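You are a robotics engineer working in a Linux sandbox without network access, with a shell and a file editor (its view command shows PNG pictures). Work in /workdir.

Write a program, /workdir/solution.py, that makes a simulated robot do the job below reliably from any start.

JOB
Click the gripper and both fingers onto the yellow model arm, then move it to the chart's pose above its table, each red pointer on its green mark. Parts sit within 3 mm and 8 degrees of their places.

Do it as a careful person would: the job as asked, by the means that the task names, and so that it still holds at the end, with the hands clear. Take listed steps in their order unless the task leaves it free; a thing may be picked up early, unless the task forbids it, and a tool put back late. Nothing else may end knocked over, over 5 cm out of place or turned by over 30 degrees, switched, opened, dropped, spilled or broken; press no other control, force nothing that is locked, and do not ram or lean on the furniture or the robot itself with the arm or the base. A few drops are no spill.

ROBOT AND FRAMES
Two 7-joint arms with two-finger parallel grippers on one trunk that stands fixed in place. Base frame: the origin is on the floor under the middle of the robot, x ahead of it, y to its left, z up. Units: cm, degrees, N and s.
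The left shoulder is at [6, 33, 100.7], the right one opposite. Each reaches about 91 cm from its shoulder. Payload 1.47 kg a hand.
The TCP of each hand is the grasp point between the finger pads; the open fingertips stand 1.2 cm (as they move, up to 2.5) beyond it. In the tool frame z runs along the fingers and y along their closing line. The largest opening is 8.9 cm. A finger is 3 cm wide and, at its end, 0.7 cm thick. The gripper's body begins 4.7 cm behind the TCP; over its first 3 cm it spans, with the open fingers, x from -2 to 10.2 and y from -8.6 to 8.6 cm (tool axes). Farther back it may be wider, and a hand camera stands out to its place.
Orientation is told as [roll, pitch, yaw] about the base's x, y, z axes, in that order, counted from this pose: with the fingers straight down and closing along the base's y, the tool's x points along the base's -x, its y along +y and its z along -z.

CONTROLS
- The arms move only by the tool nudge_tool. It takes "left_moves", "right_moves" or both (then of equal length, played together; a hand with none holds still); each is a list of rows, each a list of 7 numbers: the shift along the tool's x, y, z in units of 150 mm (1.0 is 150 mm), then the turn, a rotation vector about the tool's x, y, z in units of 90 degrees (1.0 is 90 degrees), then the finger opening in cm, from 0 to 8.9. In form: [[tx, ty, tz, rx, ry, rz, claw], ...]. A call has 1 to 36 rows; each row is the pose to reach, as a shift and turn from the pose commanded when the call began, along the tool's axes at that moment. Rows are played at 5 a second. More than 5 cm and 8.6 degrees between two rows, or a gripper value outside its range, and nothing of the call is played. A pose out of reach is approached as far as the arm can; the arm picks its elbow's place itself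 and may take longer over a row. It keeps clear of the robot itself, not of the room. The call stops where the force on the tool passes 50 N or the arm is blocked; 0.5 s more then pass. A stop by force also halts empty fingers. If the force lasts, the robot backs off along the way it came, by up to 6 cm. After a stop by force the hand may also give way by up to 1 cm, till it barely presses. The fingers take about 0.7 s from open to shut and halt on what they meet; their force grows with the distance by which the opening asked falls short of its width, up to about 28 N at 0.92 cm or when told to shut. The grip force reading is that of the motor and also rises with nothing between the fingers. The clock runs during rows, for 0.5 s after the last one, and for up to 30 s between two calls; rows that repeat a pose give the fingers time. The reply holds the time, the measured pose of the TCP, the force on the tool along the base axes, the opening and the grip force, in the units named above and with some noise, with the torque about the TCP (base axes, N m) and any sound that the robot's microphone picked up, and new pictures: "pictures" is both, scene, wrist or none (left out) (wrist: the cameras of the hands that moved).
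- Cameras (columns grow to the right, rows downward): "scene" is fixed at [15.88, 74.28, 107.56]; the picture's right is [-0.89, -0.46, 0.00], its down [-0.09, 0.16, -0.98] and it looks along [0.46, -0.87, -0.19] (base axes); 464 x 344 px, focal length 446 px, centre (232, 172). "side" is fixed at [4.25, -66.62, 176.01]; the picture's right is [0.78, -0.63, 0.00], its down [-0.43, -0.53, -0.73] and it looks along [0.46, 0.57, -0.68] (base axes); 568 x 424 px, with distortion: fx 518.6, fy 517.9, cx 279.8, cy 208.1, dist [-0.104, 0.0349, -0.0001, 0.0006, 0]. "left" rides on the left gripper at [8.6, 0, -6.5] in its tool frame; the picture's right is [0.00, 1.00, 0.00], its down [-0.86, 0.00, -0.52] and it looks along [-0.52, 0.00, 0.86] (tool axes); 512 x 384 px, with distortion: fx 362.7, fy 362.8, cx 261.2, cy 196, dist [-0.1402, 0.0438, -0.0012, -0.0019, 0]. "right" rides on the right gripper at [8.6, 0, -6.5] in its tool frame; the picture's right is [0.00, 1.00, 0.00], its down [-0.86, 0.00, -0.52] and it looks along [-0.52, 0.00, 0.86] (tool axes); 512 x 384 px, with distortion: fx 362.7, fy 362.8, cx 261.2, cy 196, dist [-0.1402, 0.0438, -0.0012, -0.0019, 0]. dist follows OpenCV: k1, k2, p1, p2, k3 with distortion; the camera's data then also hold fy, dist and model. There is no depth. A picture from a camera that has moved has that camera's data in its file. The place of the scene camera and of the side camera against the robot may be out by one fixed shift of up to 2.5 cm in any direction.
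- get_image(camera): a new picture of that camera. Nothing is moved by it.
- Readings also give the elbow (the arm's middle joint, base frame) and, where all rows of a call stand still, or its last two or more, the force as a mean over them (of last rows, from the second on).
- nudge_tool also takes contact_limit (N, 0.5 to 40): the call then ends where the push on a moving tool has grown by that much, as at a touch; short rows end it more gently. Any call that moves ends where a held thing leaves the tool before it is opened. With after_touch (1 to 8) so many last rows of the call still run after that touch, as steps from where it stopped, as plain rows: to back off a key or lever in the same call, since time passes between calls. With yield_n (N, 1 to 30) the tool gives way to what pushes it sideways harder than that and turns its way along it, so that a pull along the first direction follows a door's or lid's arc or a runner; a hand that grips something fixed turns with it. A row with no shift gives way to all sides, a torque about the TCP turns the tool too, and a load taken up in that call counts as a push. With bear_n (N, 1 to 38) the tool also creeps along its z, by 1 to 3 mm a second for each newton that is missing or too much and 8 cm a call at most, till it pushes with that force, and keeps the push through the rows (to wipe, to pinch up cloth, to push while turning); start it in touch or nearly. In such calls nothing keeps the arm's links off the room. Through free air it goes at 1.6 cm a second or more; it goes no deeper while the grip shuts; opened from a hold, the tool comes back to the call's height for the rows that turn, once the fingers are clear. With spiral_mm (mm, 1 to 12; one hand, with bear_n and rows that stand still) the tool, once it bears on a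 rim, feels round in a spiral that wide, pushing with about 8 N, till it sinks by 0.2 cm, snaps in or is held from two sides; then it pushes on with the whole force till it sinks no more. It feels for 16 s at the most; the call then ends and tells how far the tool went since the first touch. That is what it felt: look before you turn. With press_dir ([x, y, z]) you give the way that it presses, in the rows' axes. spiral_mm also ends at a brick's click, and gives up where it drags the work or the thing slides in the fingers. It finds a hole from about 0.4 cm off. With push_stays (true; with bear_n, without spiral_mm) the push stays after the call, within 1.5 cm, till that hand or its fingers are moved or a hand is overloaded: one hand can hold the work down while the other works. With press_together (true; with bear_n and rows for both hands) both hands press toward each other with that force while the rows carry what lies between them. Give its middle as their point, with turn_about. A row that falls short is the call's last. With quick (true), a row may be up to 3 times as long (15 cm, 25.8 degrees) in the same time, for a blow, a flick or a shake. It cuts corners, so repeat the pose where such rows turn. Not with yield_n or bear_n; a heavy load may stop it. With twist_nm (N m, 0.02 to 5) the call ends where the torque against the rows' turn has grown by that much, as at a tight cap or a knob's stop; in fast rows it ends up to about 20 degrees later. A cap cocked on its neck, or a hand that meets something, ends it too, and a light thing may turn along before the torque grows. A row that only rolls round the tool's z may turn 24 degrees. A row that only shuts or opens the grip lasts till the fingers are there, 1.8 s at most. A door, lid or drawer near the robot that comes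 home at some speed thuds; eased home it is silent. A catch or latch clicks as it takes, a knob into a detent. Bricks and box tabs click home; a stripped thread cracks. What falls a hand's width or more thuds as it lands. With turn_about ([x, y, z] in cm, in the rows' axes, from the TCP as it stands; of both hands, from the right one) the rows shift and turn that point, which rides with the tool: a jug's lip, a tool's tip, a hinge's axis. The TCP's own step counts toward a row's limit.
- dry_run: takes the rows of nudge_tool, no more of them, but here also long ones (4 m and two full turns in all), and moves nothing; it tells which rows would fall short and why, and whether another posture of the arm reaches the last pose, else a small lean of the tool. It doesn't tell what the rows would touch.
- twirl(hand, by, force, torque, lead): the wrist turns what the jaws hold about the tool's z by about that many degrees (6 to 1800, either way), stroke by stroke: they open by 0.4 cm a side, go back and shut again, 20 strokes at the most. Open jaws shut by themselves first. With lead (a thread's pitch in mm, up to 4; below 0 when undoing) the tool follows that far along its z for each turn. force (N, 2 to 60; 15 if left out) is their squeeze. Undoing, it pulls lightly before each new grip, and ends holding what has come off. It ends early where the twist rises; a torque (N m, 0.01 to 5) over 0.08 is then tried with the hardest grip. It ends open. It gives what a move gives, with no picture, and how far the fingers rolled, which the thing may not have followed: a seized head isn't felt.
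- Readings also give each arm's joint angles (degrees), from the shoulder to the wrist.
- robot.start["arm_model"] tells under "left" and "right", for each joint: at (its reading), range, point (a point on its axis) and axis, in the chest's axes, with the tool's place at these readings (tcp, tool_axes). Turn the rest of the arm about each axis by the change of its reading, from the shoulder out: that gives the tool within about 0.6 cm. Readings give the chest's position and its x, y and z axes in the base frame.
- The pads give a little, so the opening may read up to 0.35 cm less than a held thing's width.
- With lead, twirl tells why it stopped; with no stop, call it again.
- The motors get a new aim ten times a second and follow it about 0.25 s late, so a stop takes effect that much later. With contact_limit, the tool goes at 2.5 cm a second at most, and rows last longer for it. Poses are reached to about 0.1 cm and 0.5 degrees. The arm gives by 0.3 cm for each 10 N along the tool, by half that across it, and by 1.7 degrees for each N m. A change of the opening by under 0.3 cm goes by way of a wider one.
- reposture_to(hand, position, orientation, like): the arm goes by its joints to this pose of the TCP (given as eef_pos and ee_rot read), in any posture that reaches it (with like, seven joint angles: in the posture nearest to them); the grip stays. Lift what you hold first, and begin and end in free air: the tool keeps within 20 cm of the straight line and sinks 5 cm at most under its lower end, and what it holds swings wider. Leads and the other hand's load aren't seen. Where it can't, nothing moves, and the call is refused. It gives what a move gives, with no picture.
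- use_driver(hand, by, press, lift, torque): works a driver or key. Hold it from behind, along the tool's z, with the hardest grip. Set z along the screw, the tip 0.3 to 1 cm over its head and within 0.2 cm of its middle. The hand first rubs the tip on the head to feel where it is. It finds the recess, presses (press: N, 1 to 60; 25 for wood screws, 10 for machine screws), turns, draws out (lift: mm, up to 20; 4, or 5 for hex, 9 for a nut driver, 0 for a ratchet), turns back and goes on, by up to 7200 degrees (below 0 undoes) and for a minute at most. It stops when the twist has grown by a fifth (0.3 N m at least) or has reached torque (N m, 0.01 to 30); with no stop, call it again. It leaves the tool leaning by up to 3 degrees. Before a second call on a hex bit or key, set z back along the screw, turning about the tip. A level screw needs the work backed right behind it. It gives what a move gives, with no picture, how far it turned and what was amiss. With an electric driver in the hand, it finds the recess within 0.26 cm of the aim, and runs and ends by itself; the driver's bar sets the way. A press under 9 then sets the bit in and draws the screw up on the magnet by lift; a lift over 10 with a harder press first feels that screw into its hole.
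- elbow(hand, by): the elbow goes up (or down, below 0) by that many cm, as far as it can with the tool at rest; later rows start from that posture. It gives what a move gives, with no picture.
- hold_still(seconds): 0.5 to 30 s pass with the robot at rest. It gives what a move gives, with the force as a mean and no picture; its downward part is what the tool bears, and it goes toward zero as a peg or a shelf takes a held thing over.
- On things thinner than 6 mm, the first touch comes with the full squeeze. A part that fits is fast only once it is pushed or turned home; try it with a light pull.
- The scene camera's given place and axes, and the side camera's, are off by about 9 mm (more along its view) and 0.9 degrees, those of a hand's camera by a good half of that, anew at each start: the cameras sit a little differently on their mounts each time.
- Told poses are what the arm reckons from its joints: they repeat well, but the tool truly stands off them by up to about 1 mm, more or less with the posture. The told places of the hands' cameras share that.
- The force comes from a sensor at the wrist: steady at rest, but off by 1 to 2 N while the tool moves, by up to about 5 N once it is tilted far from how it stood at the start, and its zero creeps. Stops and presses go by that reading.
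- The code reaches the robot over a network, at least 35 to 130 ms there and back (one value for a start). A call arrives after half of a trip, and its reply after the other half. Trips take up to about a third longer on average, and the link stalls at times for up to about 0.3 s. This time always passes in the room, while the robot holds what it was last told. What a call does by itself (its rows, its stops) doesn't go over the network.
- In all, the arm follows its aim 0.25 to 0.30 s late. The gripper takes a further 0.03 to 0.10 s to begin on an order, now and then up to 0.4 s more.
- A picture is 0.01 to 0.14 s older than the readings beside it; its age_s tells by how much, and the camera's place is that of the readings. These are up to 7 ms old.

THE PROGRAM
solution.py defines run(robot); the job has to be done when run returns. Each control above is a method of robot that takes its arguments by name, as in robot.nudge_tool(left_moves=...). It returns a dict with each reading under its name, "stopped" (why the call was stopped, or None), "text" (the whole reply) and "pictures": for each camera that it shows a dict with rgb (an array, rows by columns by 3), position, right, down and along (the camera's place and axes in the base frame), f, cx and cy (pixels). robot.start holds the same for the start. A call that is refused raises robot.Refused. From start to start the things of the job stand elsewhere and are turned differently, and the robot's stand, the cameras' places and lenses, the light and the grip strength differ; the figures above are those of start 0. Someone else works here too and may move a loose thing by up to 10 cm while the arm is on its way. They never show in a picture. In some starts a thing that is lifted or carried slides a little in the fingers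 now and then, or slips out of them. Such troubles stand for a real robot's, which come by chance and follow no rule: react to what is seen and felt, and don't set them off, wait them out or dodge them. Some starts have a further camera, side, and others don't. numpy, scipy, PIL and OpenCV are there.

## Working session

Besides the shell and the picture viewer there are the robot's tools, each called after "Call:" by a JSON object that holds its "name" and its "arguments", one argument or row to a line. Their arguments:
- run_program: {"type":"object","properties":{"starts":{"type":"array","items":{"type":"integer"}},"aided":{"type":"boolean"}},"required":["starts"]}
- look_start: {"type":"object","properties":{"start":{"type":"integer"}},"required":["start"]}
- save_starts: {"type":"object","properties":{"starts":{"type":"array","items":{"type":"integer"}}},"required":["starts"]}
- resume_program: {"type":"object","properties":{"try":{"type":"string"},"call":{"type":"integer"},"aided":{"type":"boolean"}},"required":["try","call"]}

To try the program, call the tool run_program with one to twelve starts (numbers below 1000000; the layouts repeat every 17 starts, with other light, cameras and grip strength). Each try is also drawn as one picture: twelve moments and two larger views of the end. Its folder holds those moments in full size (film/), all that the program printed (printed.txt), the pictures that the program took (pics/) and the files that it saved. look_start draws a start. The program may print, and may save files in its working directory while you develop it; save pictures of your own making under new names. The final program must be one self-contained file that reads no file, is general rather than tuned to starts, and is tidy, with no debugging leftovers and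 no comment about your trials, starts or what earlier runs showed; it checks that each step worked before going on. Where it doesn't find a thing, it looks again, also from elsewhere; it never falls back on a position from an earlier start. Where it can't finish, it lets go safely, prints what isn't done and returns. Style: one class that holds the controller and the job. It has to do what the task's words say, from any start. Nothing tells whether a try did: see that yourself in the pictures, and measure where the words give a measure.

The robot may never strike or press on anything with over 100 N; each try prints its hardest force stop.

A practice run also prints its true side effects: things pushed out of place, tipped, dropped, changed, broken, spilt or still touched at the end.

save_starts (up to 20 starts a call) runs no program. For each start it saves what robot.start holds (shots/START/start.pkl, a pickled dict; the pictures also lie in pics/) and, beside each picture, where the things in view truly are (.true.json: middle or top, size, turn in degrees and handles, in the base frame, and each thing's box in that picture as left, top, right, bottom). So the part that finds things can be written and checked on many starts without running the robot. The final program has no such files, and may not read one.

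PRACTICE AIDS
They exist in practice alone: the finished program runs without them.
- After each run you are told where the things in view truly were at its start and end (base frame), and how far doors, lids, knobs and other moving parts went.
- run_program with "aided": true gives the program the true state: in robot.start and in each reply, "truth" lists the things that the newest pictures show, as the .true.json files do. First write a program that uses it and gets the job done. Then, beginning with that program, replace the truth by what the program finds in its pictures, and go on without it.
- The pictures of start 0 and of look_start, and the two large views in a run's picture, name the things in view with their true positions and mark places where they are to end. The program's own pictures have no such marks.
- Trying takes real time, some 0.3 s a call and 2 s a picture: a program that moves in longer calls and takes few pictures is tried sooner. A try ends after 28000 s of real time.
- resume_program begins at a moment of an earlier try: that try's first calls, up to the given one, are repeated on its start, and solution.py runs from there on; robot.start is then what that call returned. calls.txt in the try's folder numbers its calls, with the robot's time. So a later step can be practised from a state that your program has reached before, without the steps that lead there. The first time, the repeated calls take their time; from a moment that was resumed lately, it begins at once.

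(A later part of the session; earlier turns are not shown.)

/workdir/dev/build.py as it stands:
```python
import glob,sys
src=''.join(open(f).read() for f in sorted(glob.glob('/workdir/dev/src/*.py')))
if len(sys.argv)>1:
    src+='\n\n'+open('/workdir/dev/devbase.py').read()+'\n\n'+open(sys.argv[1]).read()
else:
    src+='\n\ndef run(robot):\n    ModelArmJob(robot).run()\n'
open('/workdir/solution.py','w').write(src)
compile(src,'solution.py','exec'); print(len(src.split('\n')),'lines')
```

```bash
cd /workdir/dev; sed -n 1,450p src/z_job.py
```

```text
class ModelArmJob:
    """Drives the robot and does the job: look, mount the three parts, pose the model arm, check."""

    def __init__(self, robot):
        self.robot = robot
        self.reply = robot.start
        self.chains = {hand: make_chain(robot.start, hand) for hand in HANDS}
        self.aim = {hand: self.tool(hand) for hand in HANDS}
        self.claw = {hand: min(8.9, robot.start[hand + "_width"]) for hand in HANDS}
        self.lens = {hand: inv(self.tool(hand)) @ make_view(robot.start["pictures"][hand]).told for hand in HANDS}
        self.mounts = {hand: np.eye(4) for hand in HANDS}
        self.parking = {hand: parking_posture(self.chains[hand], self.posture(hand)) for hand in HANDS}
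        self.random = np.random.default_rng(0)
        self.clouds = {}
        self.table = TABLE
        self.bare = np.zeros(MAP.shape[:2], bool)
        self.heights = room_heights(self.bare, 25.0, 0.0)
        self.kit = None
        self.joints = PARKED.copy()
        self.goal = np.full(5, np.nan)
        self.posed = False
        self.in_doubt = False
        self.model_views = []
        self.failed_grasps = []
        self.mirages = []
        self.least_merit = FAINT_FIND
        self.refused = False
        self.setbacks = 0
        self.loose = []
        self.held = None
        self.seated = [False] * len(PARTS)

    # ------------------------------------------------------------------------ the job

    def run(self):
        try:
            self.take_stock(self.survey(self.find_kit()))
            self.read_goal()
            for _ in range(3):
                self.mount_parts()
                self.pose_arm(self.goal)
                self.posed = self.check()
                if self.posed:
                    break
        except Exception as trouble:
            print("Stopped:", trouble)
        self.leave()
        missing = [f"the {kind.name} is not mounted" for (kind, _), there in zip(PARTS, self.seated) if not there]
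        missing += ["the model arm is not confirmed in the chart's pose"] * (not self.posed)
        print("Not done: " + "; ".join(missing) if missing else "Done: parts mounted, all pointers on their marks.")

    def mount_parts(self):
        for _ in range(14):
            if self.in_doubt:
                self.inspect()
            if all(self.seated):
                return
            if np.abs(self.joints - PARKED).max() > 12:
                self.pose_arm(PARKED)
            self.mount_next()
        if not all(self.seated):
            raise RuntimeError("a part could not be mounted")

    def try_anew(self, trouble):
        """Has everything looked over again after a setback, and gives up at the third one."""
        self.in_doubt, self.setbacks = True, self.setbacks + 1
        self.least_merit = max(FAINT_FIND, self.least_merit - 0.15)
        if self.setbacks > 2:
            raise RuntimeError(trouble)

    def leave(self):
        """Sets down whatever is held and takes both hands away."""
        try:
            if self.held:
                self.put_down()
            for hand in HANDS:
                self.park(hand)
        except Exception as trouble:
            print("The hands are not parked:", trouble)

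    # ------------------------------------------------------------------------ readings and plain moves

    def tool(self, hand):
        spin = Rotation.from_euler("xyz", self.reply[hand + "_ee_rot"], degrees=True).as_matrix()
        return frame(self.reply[hand + "_eef_pos"], spin) @ FINGERS_DOWN

    def posture(self, hand):
        return np.array(self.reply[hand + "_joint angles"], float)

    def width(self, hand):
        return self.reply[hand + "_width"]

    def heard(self, sound):
        return any(line.startswith("heard") and sound in line for line in self.reply["text"].splitlines())

    def note(self, hand, reply, aim):
        """Takes in a move's reply; tells whether the move went through."""
        self.reply = reply
        through = not (reply["stopped"] or "out of reach" in reply["text"] or "leant on" in reply["text"])
        self.aim[hand] = aim if through else self.tool(hand)
        self.in_doubt |= "leant on" in reply["text"] or any(self.heard(sound) for sound in ("pop", "click", "thud"))
        return through

    def move(self, hand, poses, step=2.0, angle=5.0, rest=0, **options):
        """Moves the tool through the poses on straight lines; tells whether it got there."""
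        rows = interpolate([self.aim[hand], *poses], step, angle)[1:]
        rows += rows[-1:] * rest
        while rows:
            batch, rows = rows[:36], rows[36:]
            moves = [[*(difference(self.aim[hand], pose) / ([15] * 3 + [90] * 3)).tolist(), float(self.claw[hand])]
                     for pose in batch]
            if not self.note(hand, self.robot.nudge_tool(**{hand + "_moves": moves}, **options), batch[-1]):
                return False
        return True

    def set_claw(self, hand, opening):
        if abs(opening - self.claw[hand]) > 0.01:
            self.claw[hand] = opening
            self.move(hand, [self.aim[hand]], rest=2)

    def grip(self, hand, width):
        """Shuts the fingers; tells whether they hold something that wide."""
        self.set_claw(hand, 0.0)
        return -0.35 < self.width(hand) - width < 0.3

    # ------------------------------------------------------------------------ keeping clear of things

    def part_pose(self, index, joints=None):
        return link_frames(self.kit, self.joints if joints is None else joints)[4] @ PARTS[index][1]

    def model_solids(self, joints=None):
        """The model arm with the parts that are on it."""
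        solids = kit_solids(self.kit, self.joints if joints is None else joints)
        for index in np.flatnonzero(self.seated):
            solids += placed(self.part_pose(index, joints), PARTS[index][0].solids)
        return solids

    def obstacles(self, joints=None, without=None):
        if self.kit is None:
            return []
        solids = self.model_solids(joints) + placed(self.kit @ shift(z=-GROUND_SPARE), [BOARD])
        for thing in self.loose:
            solids += placed(thing.pose, thing.kind.solids) if thing is not without else []
        return solids

    def cloud(self, opening, load):
        """Points on the hand and on what it holds, each with the distance that it is to keep."""
        key = round(opening, 1)
        if key not in self.clouds:
            solids = hand_solids(key)
            tips = surface(solids[:2] + [solids[8], solids[13]], 0.5)
            rest = surface(solids[2:8] + solids[9:13] + solids[14:], 1.2)
            self.clouds[key] = np.r_[tips, rest], np.r_[np.zeros(len(tips)), np.full(len(rest), 0.45)]
        points, radii = self.clouds[key]
        if load:
            extra = surface(load, 0.7)
            return np.r_[points, extra], np.r_[radii, np.zeros(len(extra))]
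        return points, radii

    def room_for(self, points, radii, solids):
        """The least clearance in each row of points, counted up to 3 cm."""
        room = points[..., 2] - self.table + GROUND_SPARE - on_map(self.heights, points) - radii
        radii = np.broadcast_to(radii, room.shape)
        lows, highs = (points - radii[..., None]).min(-2) - 3, (points + radii[..., None]).max(-2) + 3
        for s in solids:
            span = np.abs(s.pose[:3, :3]) @ s.half
            near = ((s.pose[:3, 3] + span > lows) & (s.pose[:3, 3] - span < highs)).all(-1)
            if near.any():
                room[near] = np.minimum(room[near], distance(points[near], [s]) - radii[near])
        return np.minimum(room.min(-1), 3.0)

    def hand_room(self, tools, opening, solids, load=None):
        points, radii = self.cloud(opening, load)
        return self.room_for(apply(np.asarray(tools), points), radii, solids)

    def arm_room(self, hand, postures, solids, other_posture):
        """Clearance of the arm's links from the room, from the other arm and from the robot's own columns."""
        balls, other = arm_balls(self.chains[hand], postures), arm_balls(self.chains[OTHER[hand]], other_posture)[0]
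        columns = [self.chains[side].points[0] - drop * Z for side in HANDS for drop in (8, 16, 24)]

        def apart(mine, centres, radii):
            return (np.linalg.norm(balls[:, mine, None] - centres, axis=-1) - BALL_RADII[mine, None] - radii).min((1, 2))

        outer = (BALL_LINKS >= 2) & (BALL_LINKS < 7)
        return np.min([self.room_for(balls[:, outer], BALL_RADII[outer], solids),
                       apart(BALL_LINKS >= 2, other, BALL_RADII + 1.5), apart(BALL_LINKS >= 4, columns, 7.0),
                       apart(BALL_LINKS >= 5, balls[:, None, BALL_LINKS < 2], BALL_RADII[BALL_LINKS < 2])], axis=0)

    def choose(self, options, extra=None, enough=3):
        """The options (hand, path, cost) whose paths an arm can follow, the best first, each with its posture.

        extra gives an option's further cost, such as that of the steps after it.
        """
        options, solids, found = sorted(options, key=lambda option: option.cost), self.obstacles(), []
        for first in range(0, len(options), 16):
            batch = options[first:first + 16]
            if len(found) >= enough and batch[0].cost + 1.0 > min(option.total for option in found):
                break
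            for hand in HANDS:
                mine, chain = [option for option in batch if option.hand == hand], self.chains[hand]
                if not mine:
                    continue
                solved = solve_postures(chain, np.array([option.path[0] for option in mine]), self.posture(hand))
                for option, postures, costs in zip(mine, *solved):
                    postures = postures[np.isfinite(costs)]
                    if not len(postures):
                        continue
                    trails, costs = follow(chain, postures, interpolate(option.path, 4.0, 10.0))
                    room = self.arm_room(hand, trails, solids, self.parking[OTHER[hand]]).reshape(len(postures), -1).min(1)
                    costs += np.abs(postures - self.posture(hand)).max(1) / 200 + np.where(room > 1.0, 2 - room / 1.5, np.inf)
                    option.posture, option.total = postures[costs.argmin()], option.cost + costs.min()
                    if extra and np.isfinite(option.total):
                        option.total += extra(option)
                    if np.isfinite(option.total):
                        found.append(option)
        return sorted(found, key=lambda option: option.total)

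    def route(self, hand, goal):
        """Corner postures of a clear way through joint space, or None. After a refusal it is never the straight one."""
        chain, start, solids = self.chains[hand], self.posture(hand), self.obstacles()
        load = placed(self.held.grip, self.held.kind.solids) if self.held and self.held.hand == hand else None

        def room(postures):
            return np.minimum(self.hand_room(tool_poses(chain, postures), self.width(hand), solids, load),
                              self.arm_room(hand, postures, solids, self.posture(OTHER[hand])))

        ends = np.array([start, goal])
        end_tools, end_room = tool_poses(chain, ends), room(ends)
        nearest = end_tools[:, 0, 3].min()

        def clear(corners, spread=0):
            """Whether the way keeps its distances, and keeps a load well over the table."""
            for step in (12.0, 1.5):
                postures = straight(corners, step)
                places = tool_poses(chain, postures)[:, :3, 3]
                from_ends = np.linalg.norm(places[:, None] - end_tools[:, :3, 3], axis=-1)
                if (room(postures) < np.minimum(2.0, (end_room - 0.1 + 0.12 * from_ends).min(1))).any():
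                    return False
                if load and places[:, 0].min() < nearest - 2 - min(spread / 2, max(0, nearest - self.kit[0, 3] + 18)):
                    return False
            return True

        def eased(spread):
            """Both end postures with the tool raised and drawn back."""
            moved = end_tools.copy()
            up, back = self.random.uniform(0, spread, (2, 2, 1))
            moved[:, :3, 3] += up * Z - back * end_tools[:, :3, 2]
            moved[:, :3, 3] += self.random.normal(0, spread / 4, (2, 3)) - spread / 5 * X
            postures = ends
            for _ in range(6):
                postures = np.clip(postures + joint_step(chain, postures, moved, 0.01)[0], chain.low + 12, chain.high - 12)
            return postures

        if not self.refused and clear(ends):
            return ends
        ways_out, ways_in = [[start]], [[goal]]
        for spread in (6, 10, 14, 18, 24, 30):
            for a, b in (eased(spread) for _ in range(16)):
                ways_out += [[start, a]] * clear([start, a], spread)
                ways_in += [[b, goal]] * clear([b, goal], spread)
            tries = []
            for k in range(60):
                out, into = (ways[-1 - self.random.integers(min(len(ways), 16)) if k % 6 != side else 0]
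                             for side, ways in enumerate((ways_out, ways_in)))
                between = (out[-1] + into[0]) / 2 + self.random.normal(0, spread, 7) + [0, -spread, 0, 0, 0, 0, 0]
                tries.append(out + [np.clip(between, chain.low + 12, chain.high - 12)] * (k % 6 > 3) + into)
            for corners in sorted(tries, key=lambda corners: len(straight(corners))):
                if clear(corners, spread):
                    return np.array(corners)
        return None

    def travel(self, hand, posture, goal):
        """Takes the arm by its joints, along a clear way, to that posture at the goal pose."""
        corners, self.refused = self.route(hand, posture), False
        if corners is None:
            return False
        behind, ahead = corners[0], list(corners[1:])
        while ahead:
            pose = tool_poses(self.chains[hand], ahead[0])[0] if ahead[1:] else goal
            stride = np.abs(ahead[0] - behind).max()
            reply = self.reposture(hand, ahead[0], pose) if stride < 70 else None
            if reply is None and stride > 10:
                ahead.insert(0, (behind + ahead[0]) / 2)
            elif reply is None or not self.note(hand, reply, pose) or self.lost():
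                self.refused = reply is None
                return False
            else:
                behind = ahead.pop(0)
        return True

    def reposture(self, hand, posture, pose):
        try:
            return self.robot.reposture_to(hand=hand, position=pose[:3, 3].tolist(), like=posture.tolist(),
                                           orientation=[float(a) for a in roll_pitch_yaw(pose @ FINGERS_DOWN)])
        except self.robot.Refused:
            return None

    def park(self, hand):
        posture = self.parking[hand]
        for _ in range(8):
            if np.abs(self.posture(hand) - posture).max() < 12:
                return
            if self.travel(hand, posture, tool_poses(self.chains[hand], posture)[0]):
                return
        raise RuntimeError(f"the {hand} arm found no way to its parking place")

    def reach(self, choices):
        """Takes a hand to the start of the first choice that it can get to, and gives that choice."""
        for choice in choices[:6]:
            self.park(OTHER[choice.hand])
            if self.travel(choice.hand, choice.posture, choice.path[0]):
                return choice
            if self.lost():
                break
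        return None

    # ------------------------------------------------------------------------ looking

    def picture(self, hand):
        """Lets the hand come to rest and takes a picture with its camera."""
        self.move(hand, [self.aim[hand]])
        view = make_view(self.robot.get_image(camera=hand)["pictures"][hand], hand, self.tool(hand), self.width(hand))
        view.pose = view.told @ self.mounts[hand]
        return view

    def look(self, eye, target, hands=HANDS, liked_roll=None):
        """A picture of the target from that place, or from the nearest one that a hand can get to."""
        options = []
        for hand in hands:
            busy = 0.0 if np.abs(self.posture(hand) - self.parking[hand]).max() > 12 else 0.7
            for move in (0 * X, -5 * X, 5 * Z, 5 * Z - 8 * X, 8 * Z + 6 * X):
                along = unit(np.subtract(target, eye + move))
                down = unit(np.cross(along, Y))
                camera = frame(eye + move, np.column_stack([np.cross(down, along), down, along]))
                rolls = np.arange(-180, 180, 30)
                poses = [camera @ turn(Z, -roll - (liked_roll or 0)) @ turn(X, -5) @ inv(self.lens[hand] @ self.mounts[hand])
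                         for roll in rolls]
                options += [SimpleNamespace(hand=hand, path=[pose], cost=busy + np.linalg.norm(move) / 3
                                            + abs(roll) / (150 if liked_roll is None else 30))
                            for pose, roll, room in zip(poses, rolls, self.hand_room(poses, 8.9, self.obstacles()))
                            if room > 1.5]
        choice = self.reach(self.choose(options))
        if not choice:
            return []
        self.set_claw(choice.hand, 8.9)
        return [self.picture(choice.hand)]

    def find_kit(self):
        """Finds the pegboard that the model arm stands on; gives the view that showed it."""
        views = [make_view(self.robot.start["pictures"][hand], hand, self.tool(hand), self.width(hand)) for hand in HANDS]
        for hand in HANDS:
            self.move(hand, [shift(z=max(0.0, 112 - self.tool(hand)[2, 3])) @ self.aim[hand]], step=3.0)
        places = [(30, 14), (30, -12), (22, -35), (22, 38), (42, 10)]
        while True:
            for view in views:
                covered = silhouette(view, own_fingers(view), 6)
                lattice = hole_lattice(dark_dots(view, TABLE + 1, (20, -60), (90, 60), covered))
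                kit, score = match_board(view, *lattice, covered) if lattice else (None, 0)
                if score > 0.35:
                    self.kit = kit
                    self.map_room([view])
                    return view
            if not places:
                raise RuntimeError("the model arm's board was not found")
            x, y = places.pop(0)
            views = self.look(np.array([x - 4, y, 120]), (x + 20, y * 0.7, TABLE), liked_roll=0)

    def sweep(self):
        """Views of the board and of the table round it, from both hands."""
        views = []
        for hand, stations in SURVEY.items():
            for eye, target, roll in stations:
                new = self.look(apply(self.kit, eye), apply(self.kit, target), [hand], roll)
                self.map_room(new)
                views += new
        return views

    def survey(self, first_view):
        """Sweeps the table, and calibrates the hands' cameras on the board's holes."""
        views = self.sweep()
        for whole_board in (True, False):
            sightings = [(view, *holes) for view in [first_view, *views] for holes in [board_holes(view, self.kit, self.joints)]
                         if holes and (not whole_board or (np.ptp(holes[0], axis=0)[:2] / PITCH > np.add(HOLES, -1.5)).all())]
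            if any(sum(view.hand == hand for view, _, _ in sightings) < 2 - whole_board for hand in HANDS):
                raise RuntimeError("the board was not seen well enough")
            self.kit, self.mounts = calibrate(sightings, self.kit)
            for view in [first_view, *views]:
                view.pose = view.told @ self.mounts[view.hand]
        self.table = self.kit[2, 3] - 1
        self.bare[:] = False
        self.map_room([first_view, *views])
        return views

    def map_room(self, views):
        self.bare |= distance(MAP + 0.5 * Z, placed(self.kit, [BOARD])) < 1.5
        for view in views:
            self.bare |= bare_table(view, self.kit, self.joints)
        self.heights = room_heights(self.bare, self.kit[0, 3] - 18, self.kit[1, 3] + 18)

    # ------------------------------------------------------------------------ keeping track of the loose things

    def known(self, kind):
        return [thing for thing in self.loose if thing.kind is kind]

    def forget(self, *things):
        self.loose = [other for other in self.loose if not any(other is thing for thing in things)]

    def unaccounted(self, kind):
        """How many things of that kind are neither mounted, held nor known on the table."""
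        known = [thing.kind for thing in self.loose + [self.held] if thing]
        known += [part for (part, _), there in zip(PARTS, self.seated) if there]
        return (2 if kind is FINGER else 1) - sum(other is kind for other in known)

    def spot(self, views, kind, rest, low, high):
        """Things of that kind and rest that the views show between the corners, the clearest first."""
        solids, found = self.obstacles(), []
        board = apply(self.kit @ BOARD.pose, outline(BOARD, 1.0)[0])[:, :2]
        levels = [(low, high, self.table), (np.maximum(low, board.min(0)), np.minimum(high, board.max(0)), self.table + 1)]
        for merit, pose in sorted((guess for a, b, level in levels if (b > a).all()
                                   for guess in guesses(views, kind, rest, a, b, level)), key=lambda guess: -guess[0]):
            ring = middle(kind, pose) + outline(cylinder(np.eye(4), kind.solids[0].half.max() + 1.8, 1), 0.7)[0]
            free = distance(surface(placed(pose, kind.solids[:1]), 0.5), solids).min() > -0.3
            on_table = on_map(self.bare, ring).mean()
            if len(found) < 6 and merit > 0.26 and free and on_table > 0.52:
                pose, share = settle(views, kind, pose, solids)
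                merit += share + on_table / 3 - sum(0.25 for place in self.mirages if gap(place, pose)[0] < 1)
                if share > 0.3 and merit > self.least_merit and stands_out(views, kind, pose, solids):
                    found.append(SimpleNamespace(kind=kind, pose=pose, merit=merit))
        return found

    def take_stock(self, views, place=None):
        """Adds the things that are unaccounted for, as far as the views show them (near that place)."""
        low, high = (place[:2] - 15, place[:2] + 15) if place is not None else self.kit[:2, 3] + [[-30, -52], [24, 26]]
        for view in views:
            view.covered = silhouette(view, own_fingers(view) + self.model_solids()[len(FIXTURE):], 2)
        for kind in (GRIPPER, STAND, FINGER):
            if self.unaccounted(kind) > 0:
                found = [thing for rest in kind.rests[:3] for thing in self.spot(views, kind, rest, low, high)]
                for thing in sorted(found, key=lambda thing: -thing.merit):
                    free = distance(surface(placed(thing.pose, kind.solids[:1]), 0.5), self.obstacles()).min() > -0.3
                    if self.unaccounted(kind) > 0 and free:
                        self.loose.append(thing)

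    def search_near(self, place):
        """Looks at that place of the table from three sides for whatever is unaccounted for."""
        target = np.array([*place[:2], self.table])
        views = [view for side in ((-16, 0, 30), (-5, 15, 30), (-5, -15, 30)) for view in self.look(target + side, target)]
        self.map_room(views)
```

```bash
cd /workdir/dev; sed -n 450,890p src/z_job.py
```

```text
        self.map_room(views)
        self.forget_moved(views)
        self.take_stock(views, target)

    def forget_moved(self, views):
        """Forgets the things that the views should show and don't."""
        for thing in list(self.loose):
            others = self.obstacles(without=thing)
            corners = surface(placed(thing.pose, thing.kind.solids[:1]), 1.0)
            showing = [view for view, row in zip(views, colours_at(views, corners, others)) if np.isfinite(row).mean() > 0.8]
            if showing and not refine(showing, thing.kind, thing.pose, others)[1] > 0.25:
                self.forget(thing)

    def find_again(self, kind):
        """Sweeps the table anew, then looks closer all round the kit; tells whether a thing of that kind was found."""
        views = self.sweep()
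        self.forget_moved(views)
        self.take_stock(views)
        places = [(6, 12), (8, -12), (-20, 14), (-20, -12), (-14, -38), (4, -36)]
        while places and not self.known(kind):
            self.search_near(apply(self.kit, (*places.pop(0), 0)))
        return bool(self.known(kind))

    # ------------------------------------------------------------------------ picking up and setting down

    def pick_options(self, thing, floor, aside=None):
        """Ways to take the thing from the table with the pads above that plane of its own frame."""
        kind, others, options = thing.kind, self.obstacles(without=thing), []
        ground = (thing.pose[2, :3], lowest(drawn(kind, thing.pose)) + 0.2 - thing.pose[2, 3])
        for grasp in grasps(kind, [ground, floor], aside):
            tool = thing.pose @ grasp.pose
            lean = np.degrees(np.arccos(np.clip(-tool[2, 2], -1, 1)))
            if lean > 62 or abs(tool[2, 1]) > 0.1:
                continue
            for spare in (2.2, 1.2):
                room = self.hand_room([tool @ shift(z=-back) for back in (0, 1, 2, 3.5, 5, 7, 9)], grasp.width + spare, others)
                if room.min() > 0.3:
                    cost = grasp.cost + (lean / 40) ** 2 + (2.2 - spare) + 1.5 * max(0, 1.0 - room[1:].min())
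                    cost += sum(4 for failed in self.failed_grasps if np.less(gap(failed, tool), (1, 10)).all())
                    options += [SimpleNamespace(hand=hand, path=[tool @ shift(z=-9), tool], cost=cost + 0.2 * grasp.width,
                                                thing=thing, grasp=grasp, opening=grasp.width + spare) for hand in HANDS]
                    break
        return options

    def pick(self, choices):
        """Takes up a thing as one of the choices says, with a close look before each step toward it."""
        choice = self.reach(choices)
        if not choice:
            return False
        hand, thing, views = choice.hand, choice.thing, []
        self.set_claw(hand, choice.opening)
        others, expected = self.obstacles(without=thing), thing.pose
        for back in (3.0, 0.0):
            views.append(self.picture(hand))
            along = unit(np.cross(Z, views[-1].tool[:3, 1]))
            fits = [refine(views, thing.kind, shift(*way * along) @ thing.pose, others, (0.15, 0.15, 0.06, 4), (7, 4, 2.5, 1.5))
                    for way in (0, -0.3, 0.3)]
            thing.pose = max(fits, key=lambda fit: np.nan_to_num(fit[1]))[0]
            far, turned = gap(expected, thing.pose)
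            still = refine(views[-1:], thing.kind, thing.pose, others, (0.02, 0.02, 0.02, 1), (2,))[1]
            if still < 0.25 or far > 0.7 or turned > 15:
                self.mirages.append(expected)
                break
            if not self.move(hand, [thing.pose @ choice.grasp.pose @ shift(z=-back)], step=0.5, contact_limit=6):
                break
        else:
            if self.grip(hand, choice.grasp.width):
                self.forget(thing)
                grip = inv(self.tool(hand)) @ thing.pose
                self.held = SimpleNamespace(hand=hand, kind=thing.kind, taken=grip, grip=grip, width=self.width(hand),
                                            opening=choice.opening)
                self.move(hand, [shift(z=0.8) @ self.aim[hand], shift(z=0.8) @ self.aim[hand] @ shift(z=-7)], step=1.0)
                return True
            self.mirages += [expected] * (self.width(hand) < 0.5)
            self.set_claw(hand, choice.opening)
        self.move(hand, [choice.path[0]], step=1.0)
        self.failed_grasps.append(choice.path[1])
        self.forget(thing)
        self.search_near(expected[:3, 3])
        return False

    def lost(self):
        return self.held is not None and abs(self.width(self.held.hand) - self.held.width) > 0.5

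    def release(self, away):
        """Opens the hand and draws it back."""
        hand, opening, self.held = self.held.hand, self.held.opening, None
        self.set_claw(hand, opening)
        self.move(hand, [self.aim[hand] @ shift(z=-away)], step=1.0)

    def recover(self):
        """After a part has left the fingers: looks for it under the hand. It may lie anywhere, so only clear finds count."""
        place = self.tool(self.held.hand)[:3, 3]
        self.release(0.0)
        self.in_doubt, self.least_merit = True, CLEAR_FIND
        self.search_near(place)

    def put_down(self):
        """Sets the held part on a free spot of the table, resting as handily as the grip allows."""
        held, solids, options = self.held, self.obstacles(), []
        spots = apply(self.kit, [(x, y, -1) for x in (-20, -12, -4) for y in (-6, -14, 2, -28, 10)])
        for rank, rest in enumerate(held.kind.rests):
            for roll in range(0, 360, 90):
                pose = resting(held.kind, rest @ turn(Z, roll))
                tool = pose @ inv(held.grip)
                if tool[2, 2] > -0.45 or lowest(placed(tool, pad_solids(held.opening))) < 0.05:
                    continue
                for spot in spots[distance(spots + Z, solids) > 4.5][:4]:
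                    for yaw in range(0, 360, 45):
                        end = shift(*spot) @ turn(Z, yaw) @ tool
                        path = [shift(z=5) @ end, end, end @ shift(z=-6)]
                        if self.hand_room(path, held.opening, solids).min() > 0.25:
                            options.append(SimpleNamespace(hand=held.hand, path=path, cost=2 * rank + 1 + tool[2, 2]))
        choice = None if self.lost() else self.reach(self.choose(options))
        if self.lost():
            return self.recover()
        if not choice:
            raise RuntimeError(f"no place was found to set the {held.kind.name} down")
        self.move(held.hand, [shift(z=-0.6) @ choice.path[1]], step=0.2, contact_limit=3)
        self.release(6.0)
        self.search_near(choice.path[1][:3, 3])

    # ------------------------------------------------------------------------ mounting the parts

    def seat_options(self, hand, kind, grip, width):
        """Ways to bring a part that is held like that onto a free seat."""
        solids, options = self.obstacles(), []
        for index, (part, _) in enumerate(PARTS):
            for k in range(kind.symmetry * (part is kind and not self.seated[index])):
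                spin = turn(Z, 360 / kind.symmetry * k)
                seat = self.part_pose(index) @ spin
                path = [seat @ shift(z=3) @ inv(grip), seat @ inv(grip), seat @ inv(grip) @ shift(z=-3.5)]
                room = min(self.hand_room(interpolate(path[:2], 1.0), width, solids).min(),
                           self.hand_room(interpolate(path[1:], 1.0), width + 1.2, solids).min())
                blind = (inv(seat) @ path[0] @ self.lens[hand])[2, 3] < 5
                if room > 0.2:
                    options.append(SimpleNamespace(hand=hand, path=path, cost=0.8 * index + 4 * blind, index=index, spin=spin))
        return options

    def mount_next(self):
        """One attempt to fetch a part that is still loose and to seat it."""
        kind = PARTS[self.seated.index(False)][0]
        if not self.known(kind) and not self.find_again(kind):
            return self.try_anew(f"the {kind.name} was not found")
        things, costs = self.known(kind), {}

        def seating(option):
            grip = inv(option.grasp.pose)
            key = (option.hand, option.grasp.width, *np.round(grip[:3, 2:], 1).ravel())
            if key not in costs:
                choices = self.choose(self.seat_options(option.hand, kind, grip, option.grasp.width))
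                costs[key] = choices[0].total if choices else np.inf
            return costs[key]

        for thing in sorted(things, key=lambda thing: np.linalg.norm(thing.pose[:2, 3] - self.kit[:2, 3])):
            choices = self.choose(self.pick_options(thing, (Z, 0.5)), seating)
            if choices:
                return self.pick(choices) and self.seat()
        self.shift_part(things)

    def shift_choices(self, things):
        """Ways to take one of the things such that it can be set down again, on its handiest side if possible."""
        kind = things[0].kind
        for rest, aside in [(rest, aside) for aside in (None, -1.25, 1.25) for rest in kind.rests]:
            options = []
            for thing, roll in [(thing, roll) for thing in things for roll in range(0, 360, 90)]:
                pose = resting(kind, rest @ turn(Z, roll))
                options += [option for option in self.pick_options(thing, (pose[2, :3], 0.3 - pose[2, 3]), aside)
                            if (pose @ option.grasp.pose)[2, 2] < -0.55]
            choices = self.choose(options)
            if choices:
                return choices
        return []

    def open_ways(self, thing):
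        """Shifts that take the thing into the open, best without leaving its level; each with its cost, the best first."""
        others, board, ways = self.obstacles(without=thing), placed(self.kit, [BOARD]), []
        points = surface(placed(thing.pose, thing.kind.solids), 0.5)
        for way in (length * turn(Z, heading)[:3, 0] for length in (2.5, 5, 8) for heading in range(0, 360, 15)):
            track = points + np.linspace(0, 1, 11)[:, None, None] * way
            room = distance(track, others).min(1)
            over_board = distance(track[-1] * (X + Y) + (self.table + 0.5) * Z, board) < 0
            on_edge = over_board.any() and not over_board.all()
            if room.min() > min(room[0], 0.2) - 0.1 and not on_edge and on_map(self.bare, track[-1]).all():
                steps_down = points[:, 2].min() > self.table + 0.5 and not over_board.any()
                openness = min(4.5, distance([middle(thing.kind, thing.pose) + way + 3.5 * Z], others)[0])
                ways.append((way, 4.5 - openness + np.linalg.norm(way) / 10 + 3 * steps_down))
        return sorted(ways, key=lambda option: option[1])

    def drag_choices(self, things):
        """Ways to press the shut fingertips onto the top of one of the things and to draw it into the open."""
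        options = []
        for thing in things:
            others, ways, body = self.obstacles(without=thing), self.open_ways(thing), placed(thing.pose, thing.kind.solids)[0]
            centre, longest = body.pose[:3, 3], np.argmax(body.half)
            top = centre + (centre[2] - lowest([body])) * Z
            for yaw, roll, pitch, aside in product(range(0, 360, 20), (0, -15, 15, -30, 30), (0, -25, 25), (0, -0.55, 0.55)):
                touch = top + aside * body.half[longest] * body.pose[:3, longest] * (X + Y)
                tool = (shift(*touch) @ turn(Z, yaw) @ FINGERS_DOWN @ turn(X, roll) @ turn(Y, pitch)
                        @ shift(1.5 * np.sign(pitch), -0.68 * np.sign(roll), -fingertip(0)))
                if self.hand_room([tool], 0.0, others)[0] < 0.3:
                    continue
                for way, cost in ways[:12:2]:
                    path = [tool @ shift(z=-7), tool, shift(*way) @ tool, shift(*way) @ tool @ shift(z=-5)]
                    if self.hand_room(interpolate(path), 0.0, others).min() > 0.3:
                        options += [SimpleNamespace(hand=hand, path=path, thing=thing,
                                                    cost=cost + abs(roll) / 30 + abs(pitch) / 20 + abs(aside)) for hand in HANDS]
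                        break
        return self.choose(options)

    def drag(self, choices):
        """Draws a thing along as one of the choices says, and looks where it has come to rest."""
        choice = self.reach(choices)
        if not choice:
            return
        hand, (_, start, end, away) = choice.hand, choice.path
        self.set_claw(hand, 0.0)
        self.move(hand, [shift(z=0.6) @ start], step=0.5, contact_limit=5)
        if not self.move(hand, [shift(z=-0.5) @ start], step=0.1, contact_limit=3):
            self.move(hand, [shift(*(end - start)[:3, 3]) @ self.aim[hand]], step=0.2, bear_n=5, press_dir=(-start[2, :3]).tolist())
        self.move(hand, [shift(z=1.0) @ self.aim[hand], shift(z=1.0) @ self.aim[hand] @ inv(end) @ away], step=1.0)
        self.forget(choice.thing)
        self.search_near(end[:3, 3])

    def turn_over(self, choices):
        if self.pick(choices):
            self.put_down()

    def shift_part(self, things):
        """Where no grip on a part leads to its seat: sets it down anew, or else drags it into the open.

        Where the model arm stands in the way, its turret is swung aside first.
        """
        standing, means = self.joints, [(self.shift_choices, self.turn_over), (self.drag_choices, self.drag)]
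        for swing, (plan, act) in product((0, -60, 60), means):
            self.joints = swung = standing + [swing, 0, 0, 0, 0]
            choices, self.joints = plan(things), standing
            if choices and (not swing or self.turn_joints(swung, 2)):
                return act(plan(things) if swing else choices)
        self.mirages += [thing.pose for thing in things]
        self.forget(*things)
        self.try_anew(f"the {things[0].kind.name} cannot be gripped where it is")

    def measure_grip(self, view, margin):
        """Updates where the part sits between the pads; it has slid or turned if that fits better by the margin."""
        held, down = self.held, -view.tool[2, :3] * (X + Z)

        def slid(grip, step, degrees):
            centre = shift(*middle(held.kind, grip))
            return shift(*step) @ centre @ turn(Y, degrees) @ inv(centre) @ grip

        def best(starts, spread):
            fits = []
            for start in starts:
                values, shares = fit_edges([view], lambda v: drawn(held.kind, view.tool @ slid(start, v[:3], v[3])),
                                           spread, (), (4, 2.5, 1.5))
                fits.append((np.nan_to_num(shares[0]), slid(start, values[:3], values[3])))
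            return max(fits, key=lambda fit: fit[0])

        share, near = best([shift(y=aside) @ held.taken for aside in (0, -0.1, 0.1)], (0.04, 0.04, 0.04, 0.7))
        centred = shift(y=(near - held.taken)[1, 3]) @ held.taken
        better, far = best([slid(centred, way * down, degrees) for way in np.arange(-0.1, 1.3, 0.2)
                            for degrees in (-10, 0, 10)], (0.1, 0.04, 0.1, 3))
        held.grip = far if better > share + margin else near

    def measure_seat(self, view, index):
        """The seat's pose as this view has it, or None where the view shows that it isn't there."""
        others = self.obstacles() + placed(view.tool @ self.held.grip, self.held.kind.solids)

        def frames(v):
            return link_frames(shift(*v[:3]) @ self.kit, self.joints + [0, 0, 0, v[3], v[4]])

        def head(v):
            wrist, flange = frames(v)[3:]
            return drawn(GRIPPER, flange) if index else placed(wrist, LINKS[3][:1]) + placed(flange, LINKS[4])

        fits = []
        for turned in (0, -4, 4, -8, 8) if index else (0,):
            start = np.r_[0, 0, 0, 0, turned]
            values, shares = fit_edges([view], lambda v: head(start + v), (0.08, 0.08, 0.05, 0.5, 1.5 if index else 1.0),
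                                       others, (8, 5, 3, 2, 1.5))
            fits.append((shares[0] - 0.004 * abs(turned), start + values))
        share, values = max(fits, key=lambda fit: np.nan_to_num(fit[0]))
        if share < 0.33:
            return None
        seat = frames(values)[4] @ PARTS[index][1]
        self.joints = self.joints + [0, 0, 0, 0, values[4]]
        return seat

    def seat(self):
        """Carries the held part to its seat and presses it home, feeling round the seat if it doesn't go in."""
        held, hand = self.held, self.held.hand
        choice = None if self.lost() else self.reach(self.choose(self.seat_options(hand, held.kind, held.grip, held.width)))
        for along, across, margin in FEELING if choice else []:
            view = self.picture(hand)
            if self.lost():
                break
            self.measure_grip(view, margin)
            seat = self.measure_seat(view, choice.index)
            if seat is None:
                self.in_doubt = True
                break
            closing = view.tool[:3, 1]
            home = shift(*along * unit(np.cross(seat[:3, 2], closing)) + across * closing) @ seat @ choice.spin

            def tool_at(height):
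                return home @ shift(z=height) @ inv(held.grip)

            self.move(hand, [tool_at(1.3)], step=0.5, rest=1, contact_limit=5)
            self.move(hand, [tool_at(-0.2)], step=0.1, contact_limit=6)
            snapped = self.heard("snap")
            if not snapped and not self.lost() and (inv(home) @ self.tool(hand) @ held.grip)[2, 3] < 0.45:
                self.move(hand, [tool_at(-0.6)], step=0.08, contact_limit=12)
                snapped = self.heard("snap")
            if snapped:
                self.release(3.5)
                self.seated[choice.index] = True
                self.in_doubt |= (self.parts_seen([self.picture(hand)])[self.seated] < 0.35).any()
                return
            self.move(hand, [tool_at(3.0)], step=0.7)
        self.put_down()

    # ------------------------------------------------------------------------ measuring and posing the model arm

    def parts_seen(self, views):
        """For each part, the share of its edges that the views show at its seat."""
        model, every = kit_solids(self.kit, self.joints), set(range(len(PARTS)))

        def flange(v):
            return shift(*v[:3]) @ link_frames(self.kit, self.joints)[4] @ turn(Z, v[3])

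        def parts(pose, indices):
            return [s for index in indices for s in drawn(PARTS[index][0], pose @ PARTS[index][1])]

        head = flange(fit_edges(views, lambda v: placed(flange(v), LINKS[4][:1]) + parts(flange(v), np.flatnonzero(self.seated)),
                                (0.1, 0.1, 0.07, 1.5), model[:-2], (10, 6, 4, 2.5, 1.5))[0])
        return np.array([mean_share(fit_edges(views, lambda v: parts(head @ shift(*v), [index]), (0.04,) * 3,
                                              model[:-1] + parts(head, every - {index}), (3, 2, 1.5))[1]) for index in every])

    def measure_joints(self, views):
        """Fits the model arm's joints to the views, trying each one far and wide where there is doubt."""
        def fitted(joints, first=0, reaches=(6, 4, 2.5, 1.5, 1.5)):
            skipped = len(FIXTURE) + sum(map(len, LINKS[:first]))
            values, shares = fit_edges(views, lambda v: self.model_solids(joints + v)[skipped:],
                                       np.where(np.arange(5) < first, 0.3, (3, 3, 3, 5, 5)), self.model_solids(joints)[:skipped], reaches)
            return joints + values, np.nan_to_num(mean_share(shares))

        joints, share = fitted(self.joints)
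        if self.in_doubt or share < 0.45:
            for link in range(4 + self.seated[0]):
                fits = [(*fitted(joints + turned * np.eye(5)[link], link, (4, 2)), turned) for turned in range(-42, 43, 7)]
                joints = max(fits, key=lambda fit: fit[1] - 0.04 * bool(fit[2]))[0]
            joints, share = fitted(joints)
        if share < 0.3:
            raise RuntimeError("the model arm is not seen where it should be")
        self.joints = joints

    def inspect(self, number=2):
        """Views the model arm from its dials' side, measures its joints and sees which parts are on it."""
        turret, views = link_frames(self.kit, self.joints)[0], []
        centre = apply(inv(turret), np.mean([link_frames(self.kit, self.joints)[k][:3, 3] for k in (1, 2, 4)], axis=0))
        for side in [(-26, 12, 16), (-27, -10, 13), (-18, 20, 22), (-20, 0, 26)]:
            views += self.look(apply(turret, centre + side), apply(turret, centre)) if len(views) < number else []
        for _ in range(2):
            self.measure_joints(views)
            before, shares = self.seated, self.parts_seen(views)
            there = (shares > 0.5) | (before & ~(shares < 0.3))
            self.seated = (there & there[0]).tolist()
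            if self.seated == before:
                break
        self.model_views, self.in_doubt = views, False
        return views

    def read_goal(self):
        """Takes the pose to reach from the green marks on the dials."""
        for number in (2, 4):
            turns = green_marks(self.inspect(number), self.kit, self.joints, self.obstacles())
            self.goal = np.where(np.isfinite(self.goal), self.goal, DETENT * np.round((self.joints + turns) / DETENT))
            if np.isfinite(self.goal).all():
                return
        raise RuntimeError("the green marks were not all seen")

    def turn_joints(self, goal, link):
        """Grips that link and leads it along while the joints go to the goal; tells whether there was a way to."""
        start, options = self.joints, []
        steps = [start + (goal - start) * share for share in np.linspace(0, 1, int(np.abs(goal - start).max() / 4) + 2)]
        heads = np.array([apply(link_frames(self.kit, joints)[4], [(0, 0, 0), (0, 0, 4)]) for joints in steps])
        if self.room_for(heads, 3.0, []).min() < 0:
            return False
        for hold in link_holds(link):
            tools = [link_frames(self.kit, joints)[link] @ hold.pose for joints in steps]
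            way_in, way_out = ([tool @ shift(z=-back) for back in (4, 2.5, 1.2, 0)] for tool in (tools[0], tools[-1]))
            rooms = [self.hand_room(way, hold.width + 2, self.obstacles(joints)).min()
                     for way, joints in ((way_in, start), (way_out, goal))]
            rooms += [self.hand_room([tool], hold.width + 1, self.obstacles(joints))[0]
                      for tool, joints in list(zip(tools, steps))[::4]]
            if min(rooms) > 0.25:
                options += [SimpleNamespace(hand=hand, path=[way_in[0], *tools[::3], tools[-1], way_out[0]], cost=hold.cost,
                                            tools=tools, width=hold.width) for hand in HANDS]
        choice = self.reach(self.choose(options))
        if not choice:
            return False
        hand = choice.hand
        self.set_claw(hand, choice.width + 2)
        if self.move(hand, choice.tools[:1], step=0.5, contact_limit=6) and self.grip(hand, choice.width):
            self.move(hand, choice.tools[1:], rest=2, contact_limit=25)
            self.joints = steps[int(np.argmin([sum(np.divide(gap(tool, self.tool(hand)), (1, 5))) for tool in choice.tools]))]
        self.set_claw(hand, choice.width + 2)
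        self.move(hand, [self.aim[hand] @ shift(z=-4)], step=1.0)
        return True

    def pose_arm(self, goal):
        """Twists the flange by the gripper, then leads the other four joints by the wrist's housing.

        Where no hand can follow the wrist all the way round, the turret is swung the rest of it by the forearm.
        """
        for _ in range(3):
            if abs(goal[4] - self.joints[4]) > 3 and self.seated[0]:
                self.turn_joints(np.r_[self.joints[:4], goal[4]], 4)
            if np.abs(goal - self.joints)[1:4].max() > 3:
                for turret in np.linspace(goal[0], PARKED[0], 3):
                    if self.turn_joints(np.r_[turret, goal[1:4], self.joints[4]], 3):
                        break
            if abs(goal[0] - self.joints[0]) > 3 >= np.abs(goal - self.joints)[1:4].max():
                self.turn_joints(np.r_[goal[0], self.joints[1:]], 2)
            self.inspect()
            if np.abs(goal - self.joints)[:4 + self.seated[0]].max() <= 3:
                return

    def check(self):
        """Whether the latest views show all parts in place and every pointer on its mark."""
        turns = green_marks(self.model_views, self.kit, self.joints, self.obstacles())
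        if not np.isfinite(turns).all():
            turns = green_marks(self.inspect(4), self.kit, self.joints, self.obstacles())
        return all(self.seated) and np.abs(self.goal - self.joints).max() <= 4 and not (np.abs(turns) > 12).any()
```

```bash
cd /workdir/dev; cat e9.py; cat devbase.py; cat summ.py; python3 build.py e9.py; ls /workdir/runs | tail -5
```

```text
def run(robot):
    j=Dev(robot)
    try: j.run()
    finally: j.dump()
import pickle, time, traceback
np.set_printoptions(precision=2,suppress=True,linewidth=200)
class Spy:
    def __init__(s,r): s.r=r; s.start=r.start; s.Refused=r.Refused; s.truth=r.start.get('truth'); s.n=0; s.wait=0; s.log=open('log.txt','w')
    def say(s,*a): print(*a,file=s.log,flush=True)
    def __getattr__(s,name):
        def f(**k):
            t=time.time(); s.n+=1
            try: rep=getattr(s.r,name)(**k)
            except s.r.Refused as e: s.say('   [%d %s] REFUSED'%(s.n,name),str(e)[:150]); raise
            finally: s.wait+=time.time()-t
            if rep.get('truth'): s.truth=rep['truth']
            ex=[l[:130] for l in rep['text'].split('\n') if not l.startswith(('left_','right_','chest','t:','taken','left joints allow','right joints allow','stops so far')) and l]
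            if ex: s.say('   [%d %s]'%(s.n,name),ex)
            return rep
        return f
_refine,_fit,_settle=refine,fit_edges,settle
LAST=[None]
def fit_edges(*a,**k):
    r=_fit(*a,**k); LAST[0]=r; return r
class Dev(ModelArmJob):
    def __init__(s,robot):
        s.all=[]; s.t0=time.time(); s.tag=''
        super().__init__(Spy(robot)); s.say=s.robot.say
    def picture(s,hand):
        v=super().picture(hand); v.truth=s.robot.truth; v.q=s.posture(hand); v.call=s.robot.n; v.tag=s.tag; v.joints=s.joints.copy(); v.seated=list(s.seated)
        v.held=s.held and (s.held.kind.name,s.held.grip.copy()); v.loose=[(t.kind.name,t.pose.copy()) for t in s.loose]; s.all.append(v); return v
    def err(s,kind,pose):
        T=[t for t in s.robot.truth or [] if t['name'].endswith(kind.name)]
        if not T: return ''
        c=apply(pose,[0,0,1.1]) if kind is FINGER else middle(kind,pose)
        t=min(T,key=lambda t:np.linalg.norm(c-t['centre']))
        return 'err %s tilt %s/%.0f'%(c-t['centre'],t.get('tilt'),np.degrees(np.arccos(np.clip(pose[2,2],-1,1))))
    def tj(s):
        d={t['name'].split()[-1]:t['now'] for t in s.robot.truth or [] if 'now' in t}
        return [d.get(k) for k in('turret','boom','forearm','wrist','flange')]
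    def dump(s,**more):
        vs=[]
        for v in s.all:
            d={k:x for k,x in vars(v).items() if k not in('log','covered')}; d['rgb']=d['rgb'].astype(np.uint8); vs.append(d)
        pickle.dump(dict(views=vs,kit=s.kit,mounts=s.mounts,lens=s.lens,bare=s.bare,heights=s.heights,table=s.table,**more),open('dump.pkl','wb'))
        print('real %.0f s, robot %.0f s; calls %d, pics %d'%(time.time()-s.t0,s.robot.wait,s.robot.n,len(s.all)))
def _wrap(name,after):
    f=getattr(ModelArmJob,name)
    def g(s,*a,**k):
        old=s.tag; n0=s.robot.n; t0=time.time(); w0=s.robot.wait; pre=s.held and s.held.grip.copy()
        if name not in('measure_grip','measure_seat','choose','route','reach','look'): s.tag=name
        try: r=f(s,*a,**k)
        finally: s.tag=old
        m=after(s,r,pre,*a)
        if m is not None: s.say('%s [%d-%d v%d cpu %.0f]'%(name,n0,s.robot.n,len(s.all)-1,time.time()-t0-s.robot.wait+w0),m)
        return r
    setattr(Dev,name,g)
_wrap('survey',lambda s,r,p,*a:(s.kit[:3,3],len(r)))
_wrap('take_stock',lambda s,r,p,*a:' | '.join('%s %s z%.1f m%.2f %s'%(t.kind.name,t.pose[:2,3]-s.kit[:2,3],t.pose[2,2],t.merit,s.err(t.kind,t.pose)) for t in s.loose))
_wrap('read_goal',lambda s,r,p,*a:s.goal)
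_wrap('inspect',lambda s,r,p,*a:(s.joints,s.tj(),green_marks(r,s.kit,s.joints,s.obstacles())))
_wrap('pick',lambda s,r,p,c:(r,c[0].hand,'total %.1f lean %.0f open %.1f'%(c[0].total,np.degrees(np.arccos(np.clip(-c[0].path[0][2,2],-1,1))),c[0].opening),LAST[0][1],s.held and s.held.width))
_wrap('measure_grip',lambda s,r,p,v,m:(difference(np.eye(4),s.held.grip@inv(p))[4:5],s.held.grip[:3,3]-p[:3,3],s.err(s.held.kind,v.tool@s.held.grip)))
_wrap('measure_seat',lambda s,r,p,v,i:(i,LAST[0]))
_wrap('seat',lambda s,r,p:s.seated)
_wrap('parts_seen',lambda s,r,p,v:(s.seated,r))
_wrap('turn_joints',lambda s,r,p,*a:(r,a[1],s.joints,s.tj()))
_wrap('check',lambda s,r,p:r)
_wrap('forget',lambda s,r,p,*t:[x.kind.name for x in t] if s.tag!='pick' else None)
_wrap('drag',lambda s,r,p,c:c and (c[0].hand,c[0].path[1][:3,3]-s.kit[:3,3],(c[0].path[2]-c[0].path[1])[:2,3],c[0].path[1][2,:3]))
for _n in('put_down','recover','search_near','find_again','shift_part'): _wrap(_n,lambda s,r,p,*a:'')
_wrap('route',lambda s,r,p,h,g:'NO ROUTE '+repr((h,s.posture(h).tolist(),g.round(2).tolist(),s.posture(OTHER[h]).tolist(),s.width(h),s.joints.round(2).tolist())) if r is None else None)
_wrap('look',lambda s,r,p,*a:'NO VIEW' if not r else None)
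import sys,glob,re
for d in sorted(glob.glob(f'/workdir/runs/{sys.argv[1]}_*'),key=lambda d:int(d.split('start')[-1])):
    L=open(d+'/log.txt').read(); P=open(d+'/printed.txt').read().strip().split('\n')
    c=lambda p:len(re.findall(p,L,re.M))
    print(d.split('/')[-1],'picks %d/%d tries %d drops %d shift %d again %d insp %d noroute %d noview %d refused %d pop %d leant %d turns %d |'%(c(r'^pick.*\(True'),c('^pick'),c('^measure_grip'),c('^recover'),c('^shift_part'),c('^find_again'),c('^inspect'),c('NO ROUTE'),c('NO VIEW'),c('REFUSED'),c('pop'),c('leant'),c('^turn_joints')),' / '.join(p[:60] for p in P if not p.startswith('real')))
1902 lines
030_start67
030_start68
030_start69
030_start70
030_start71
```

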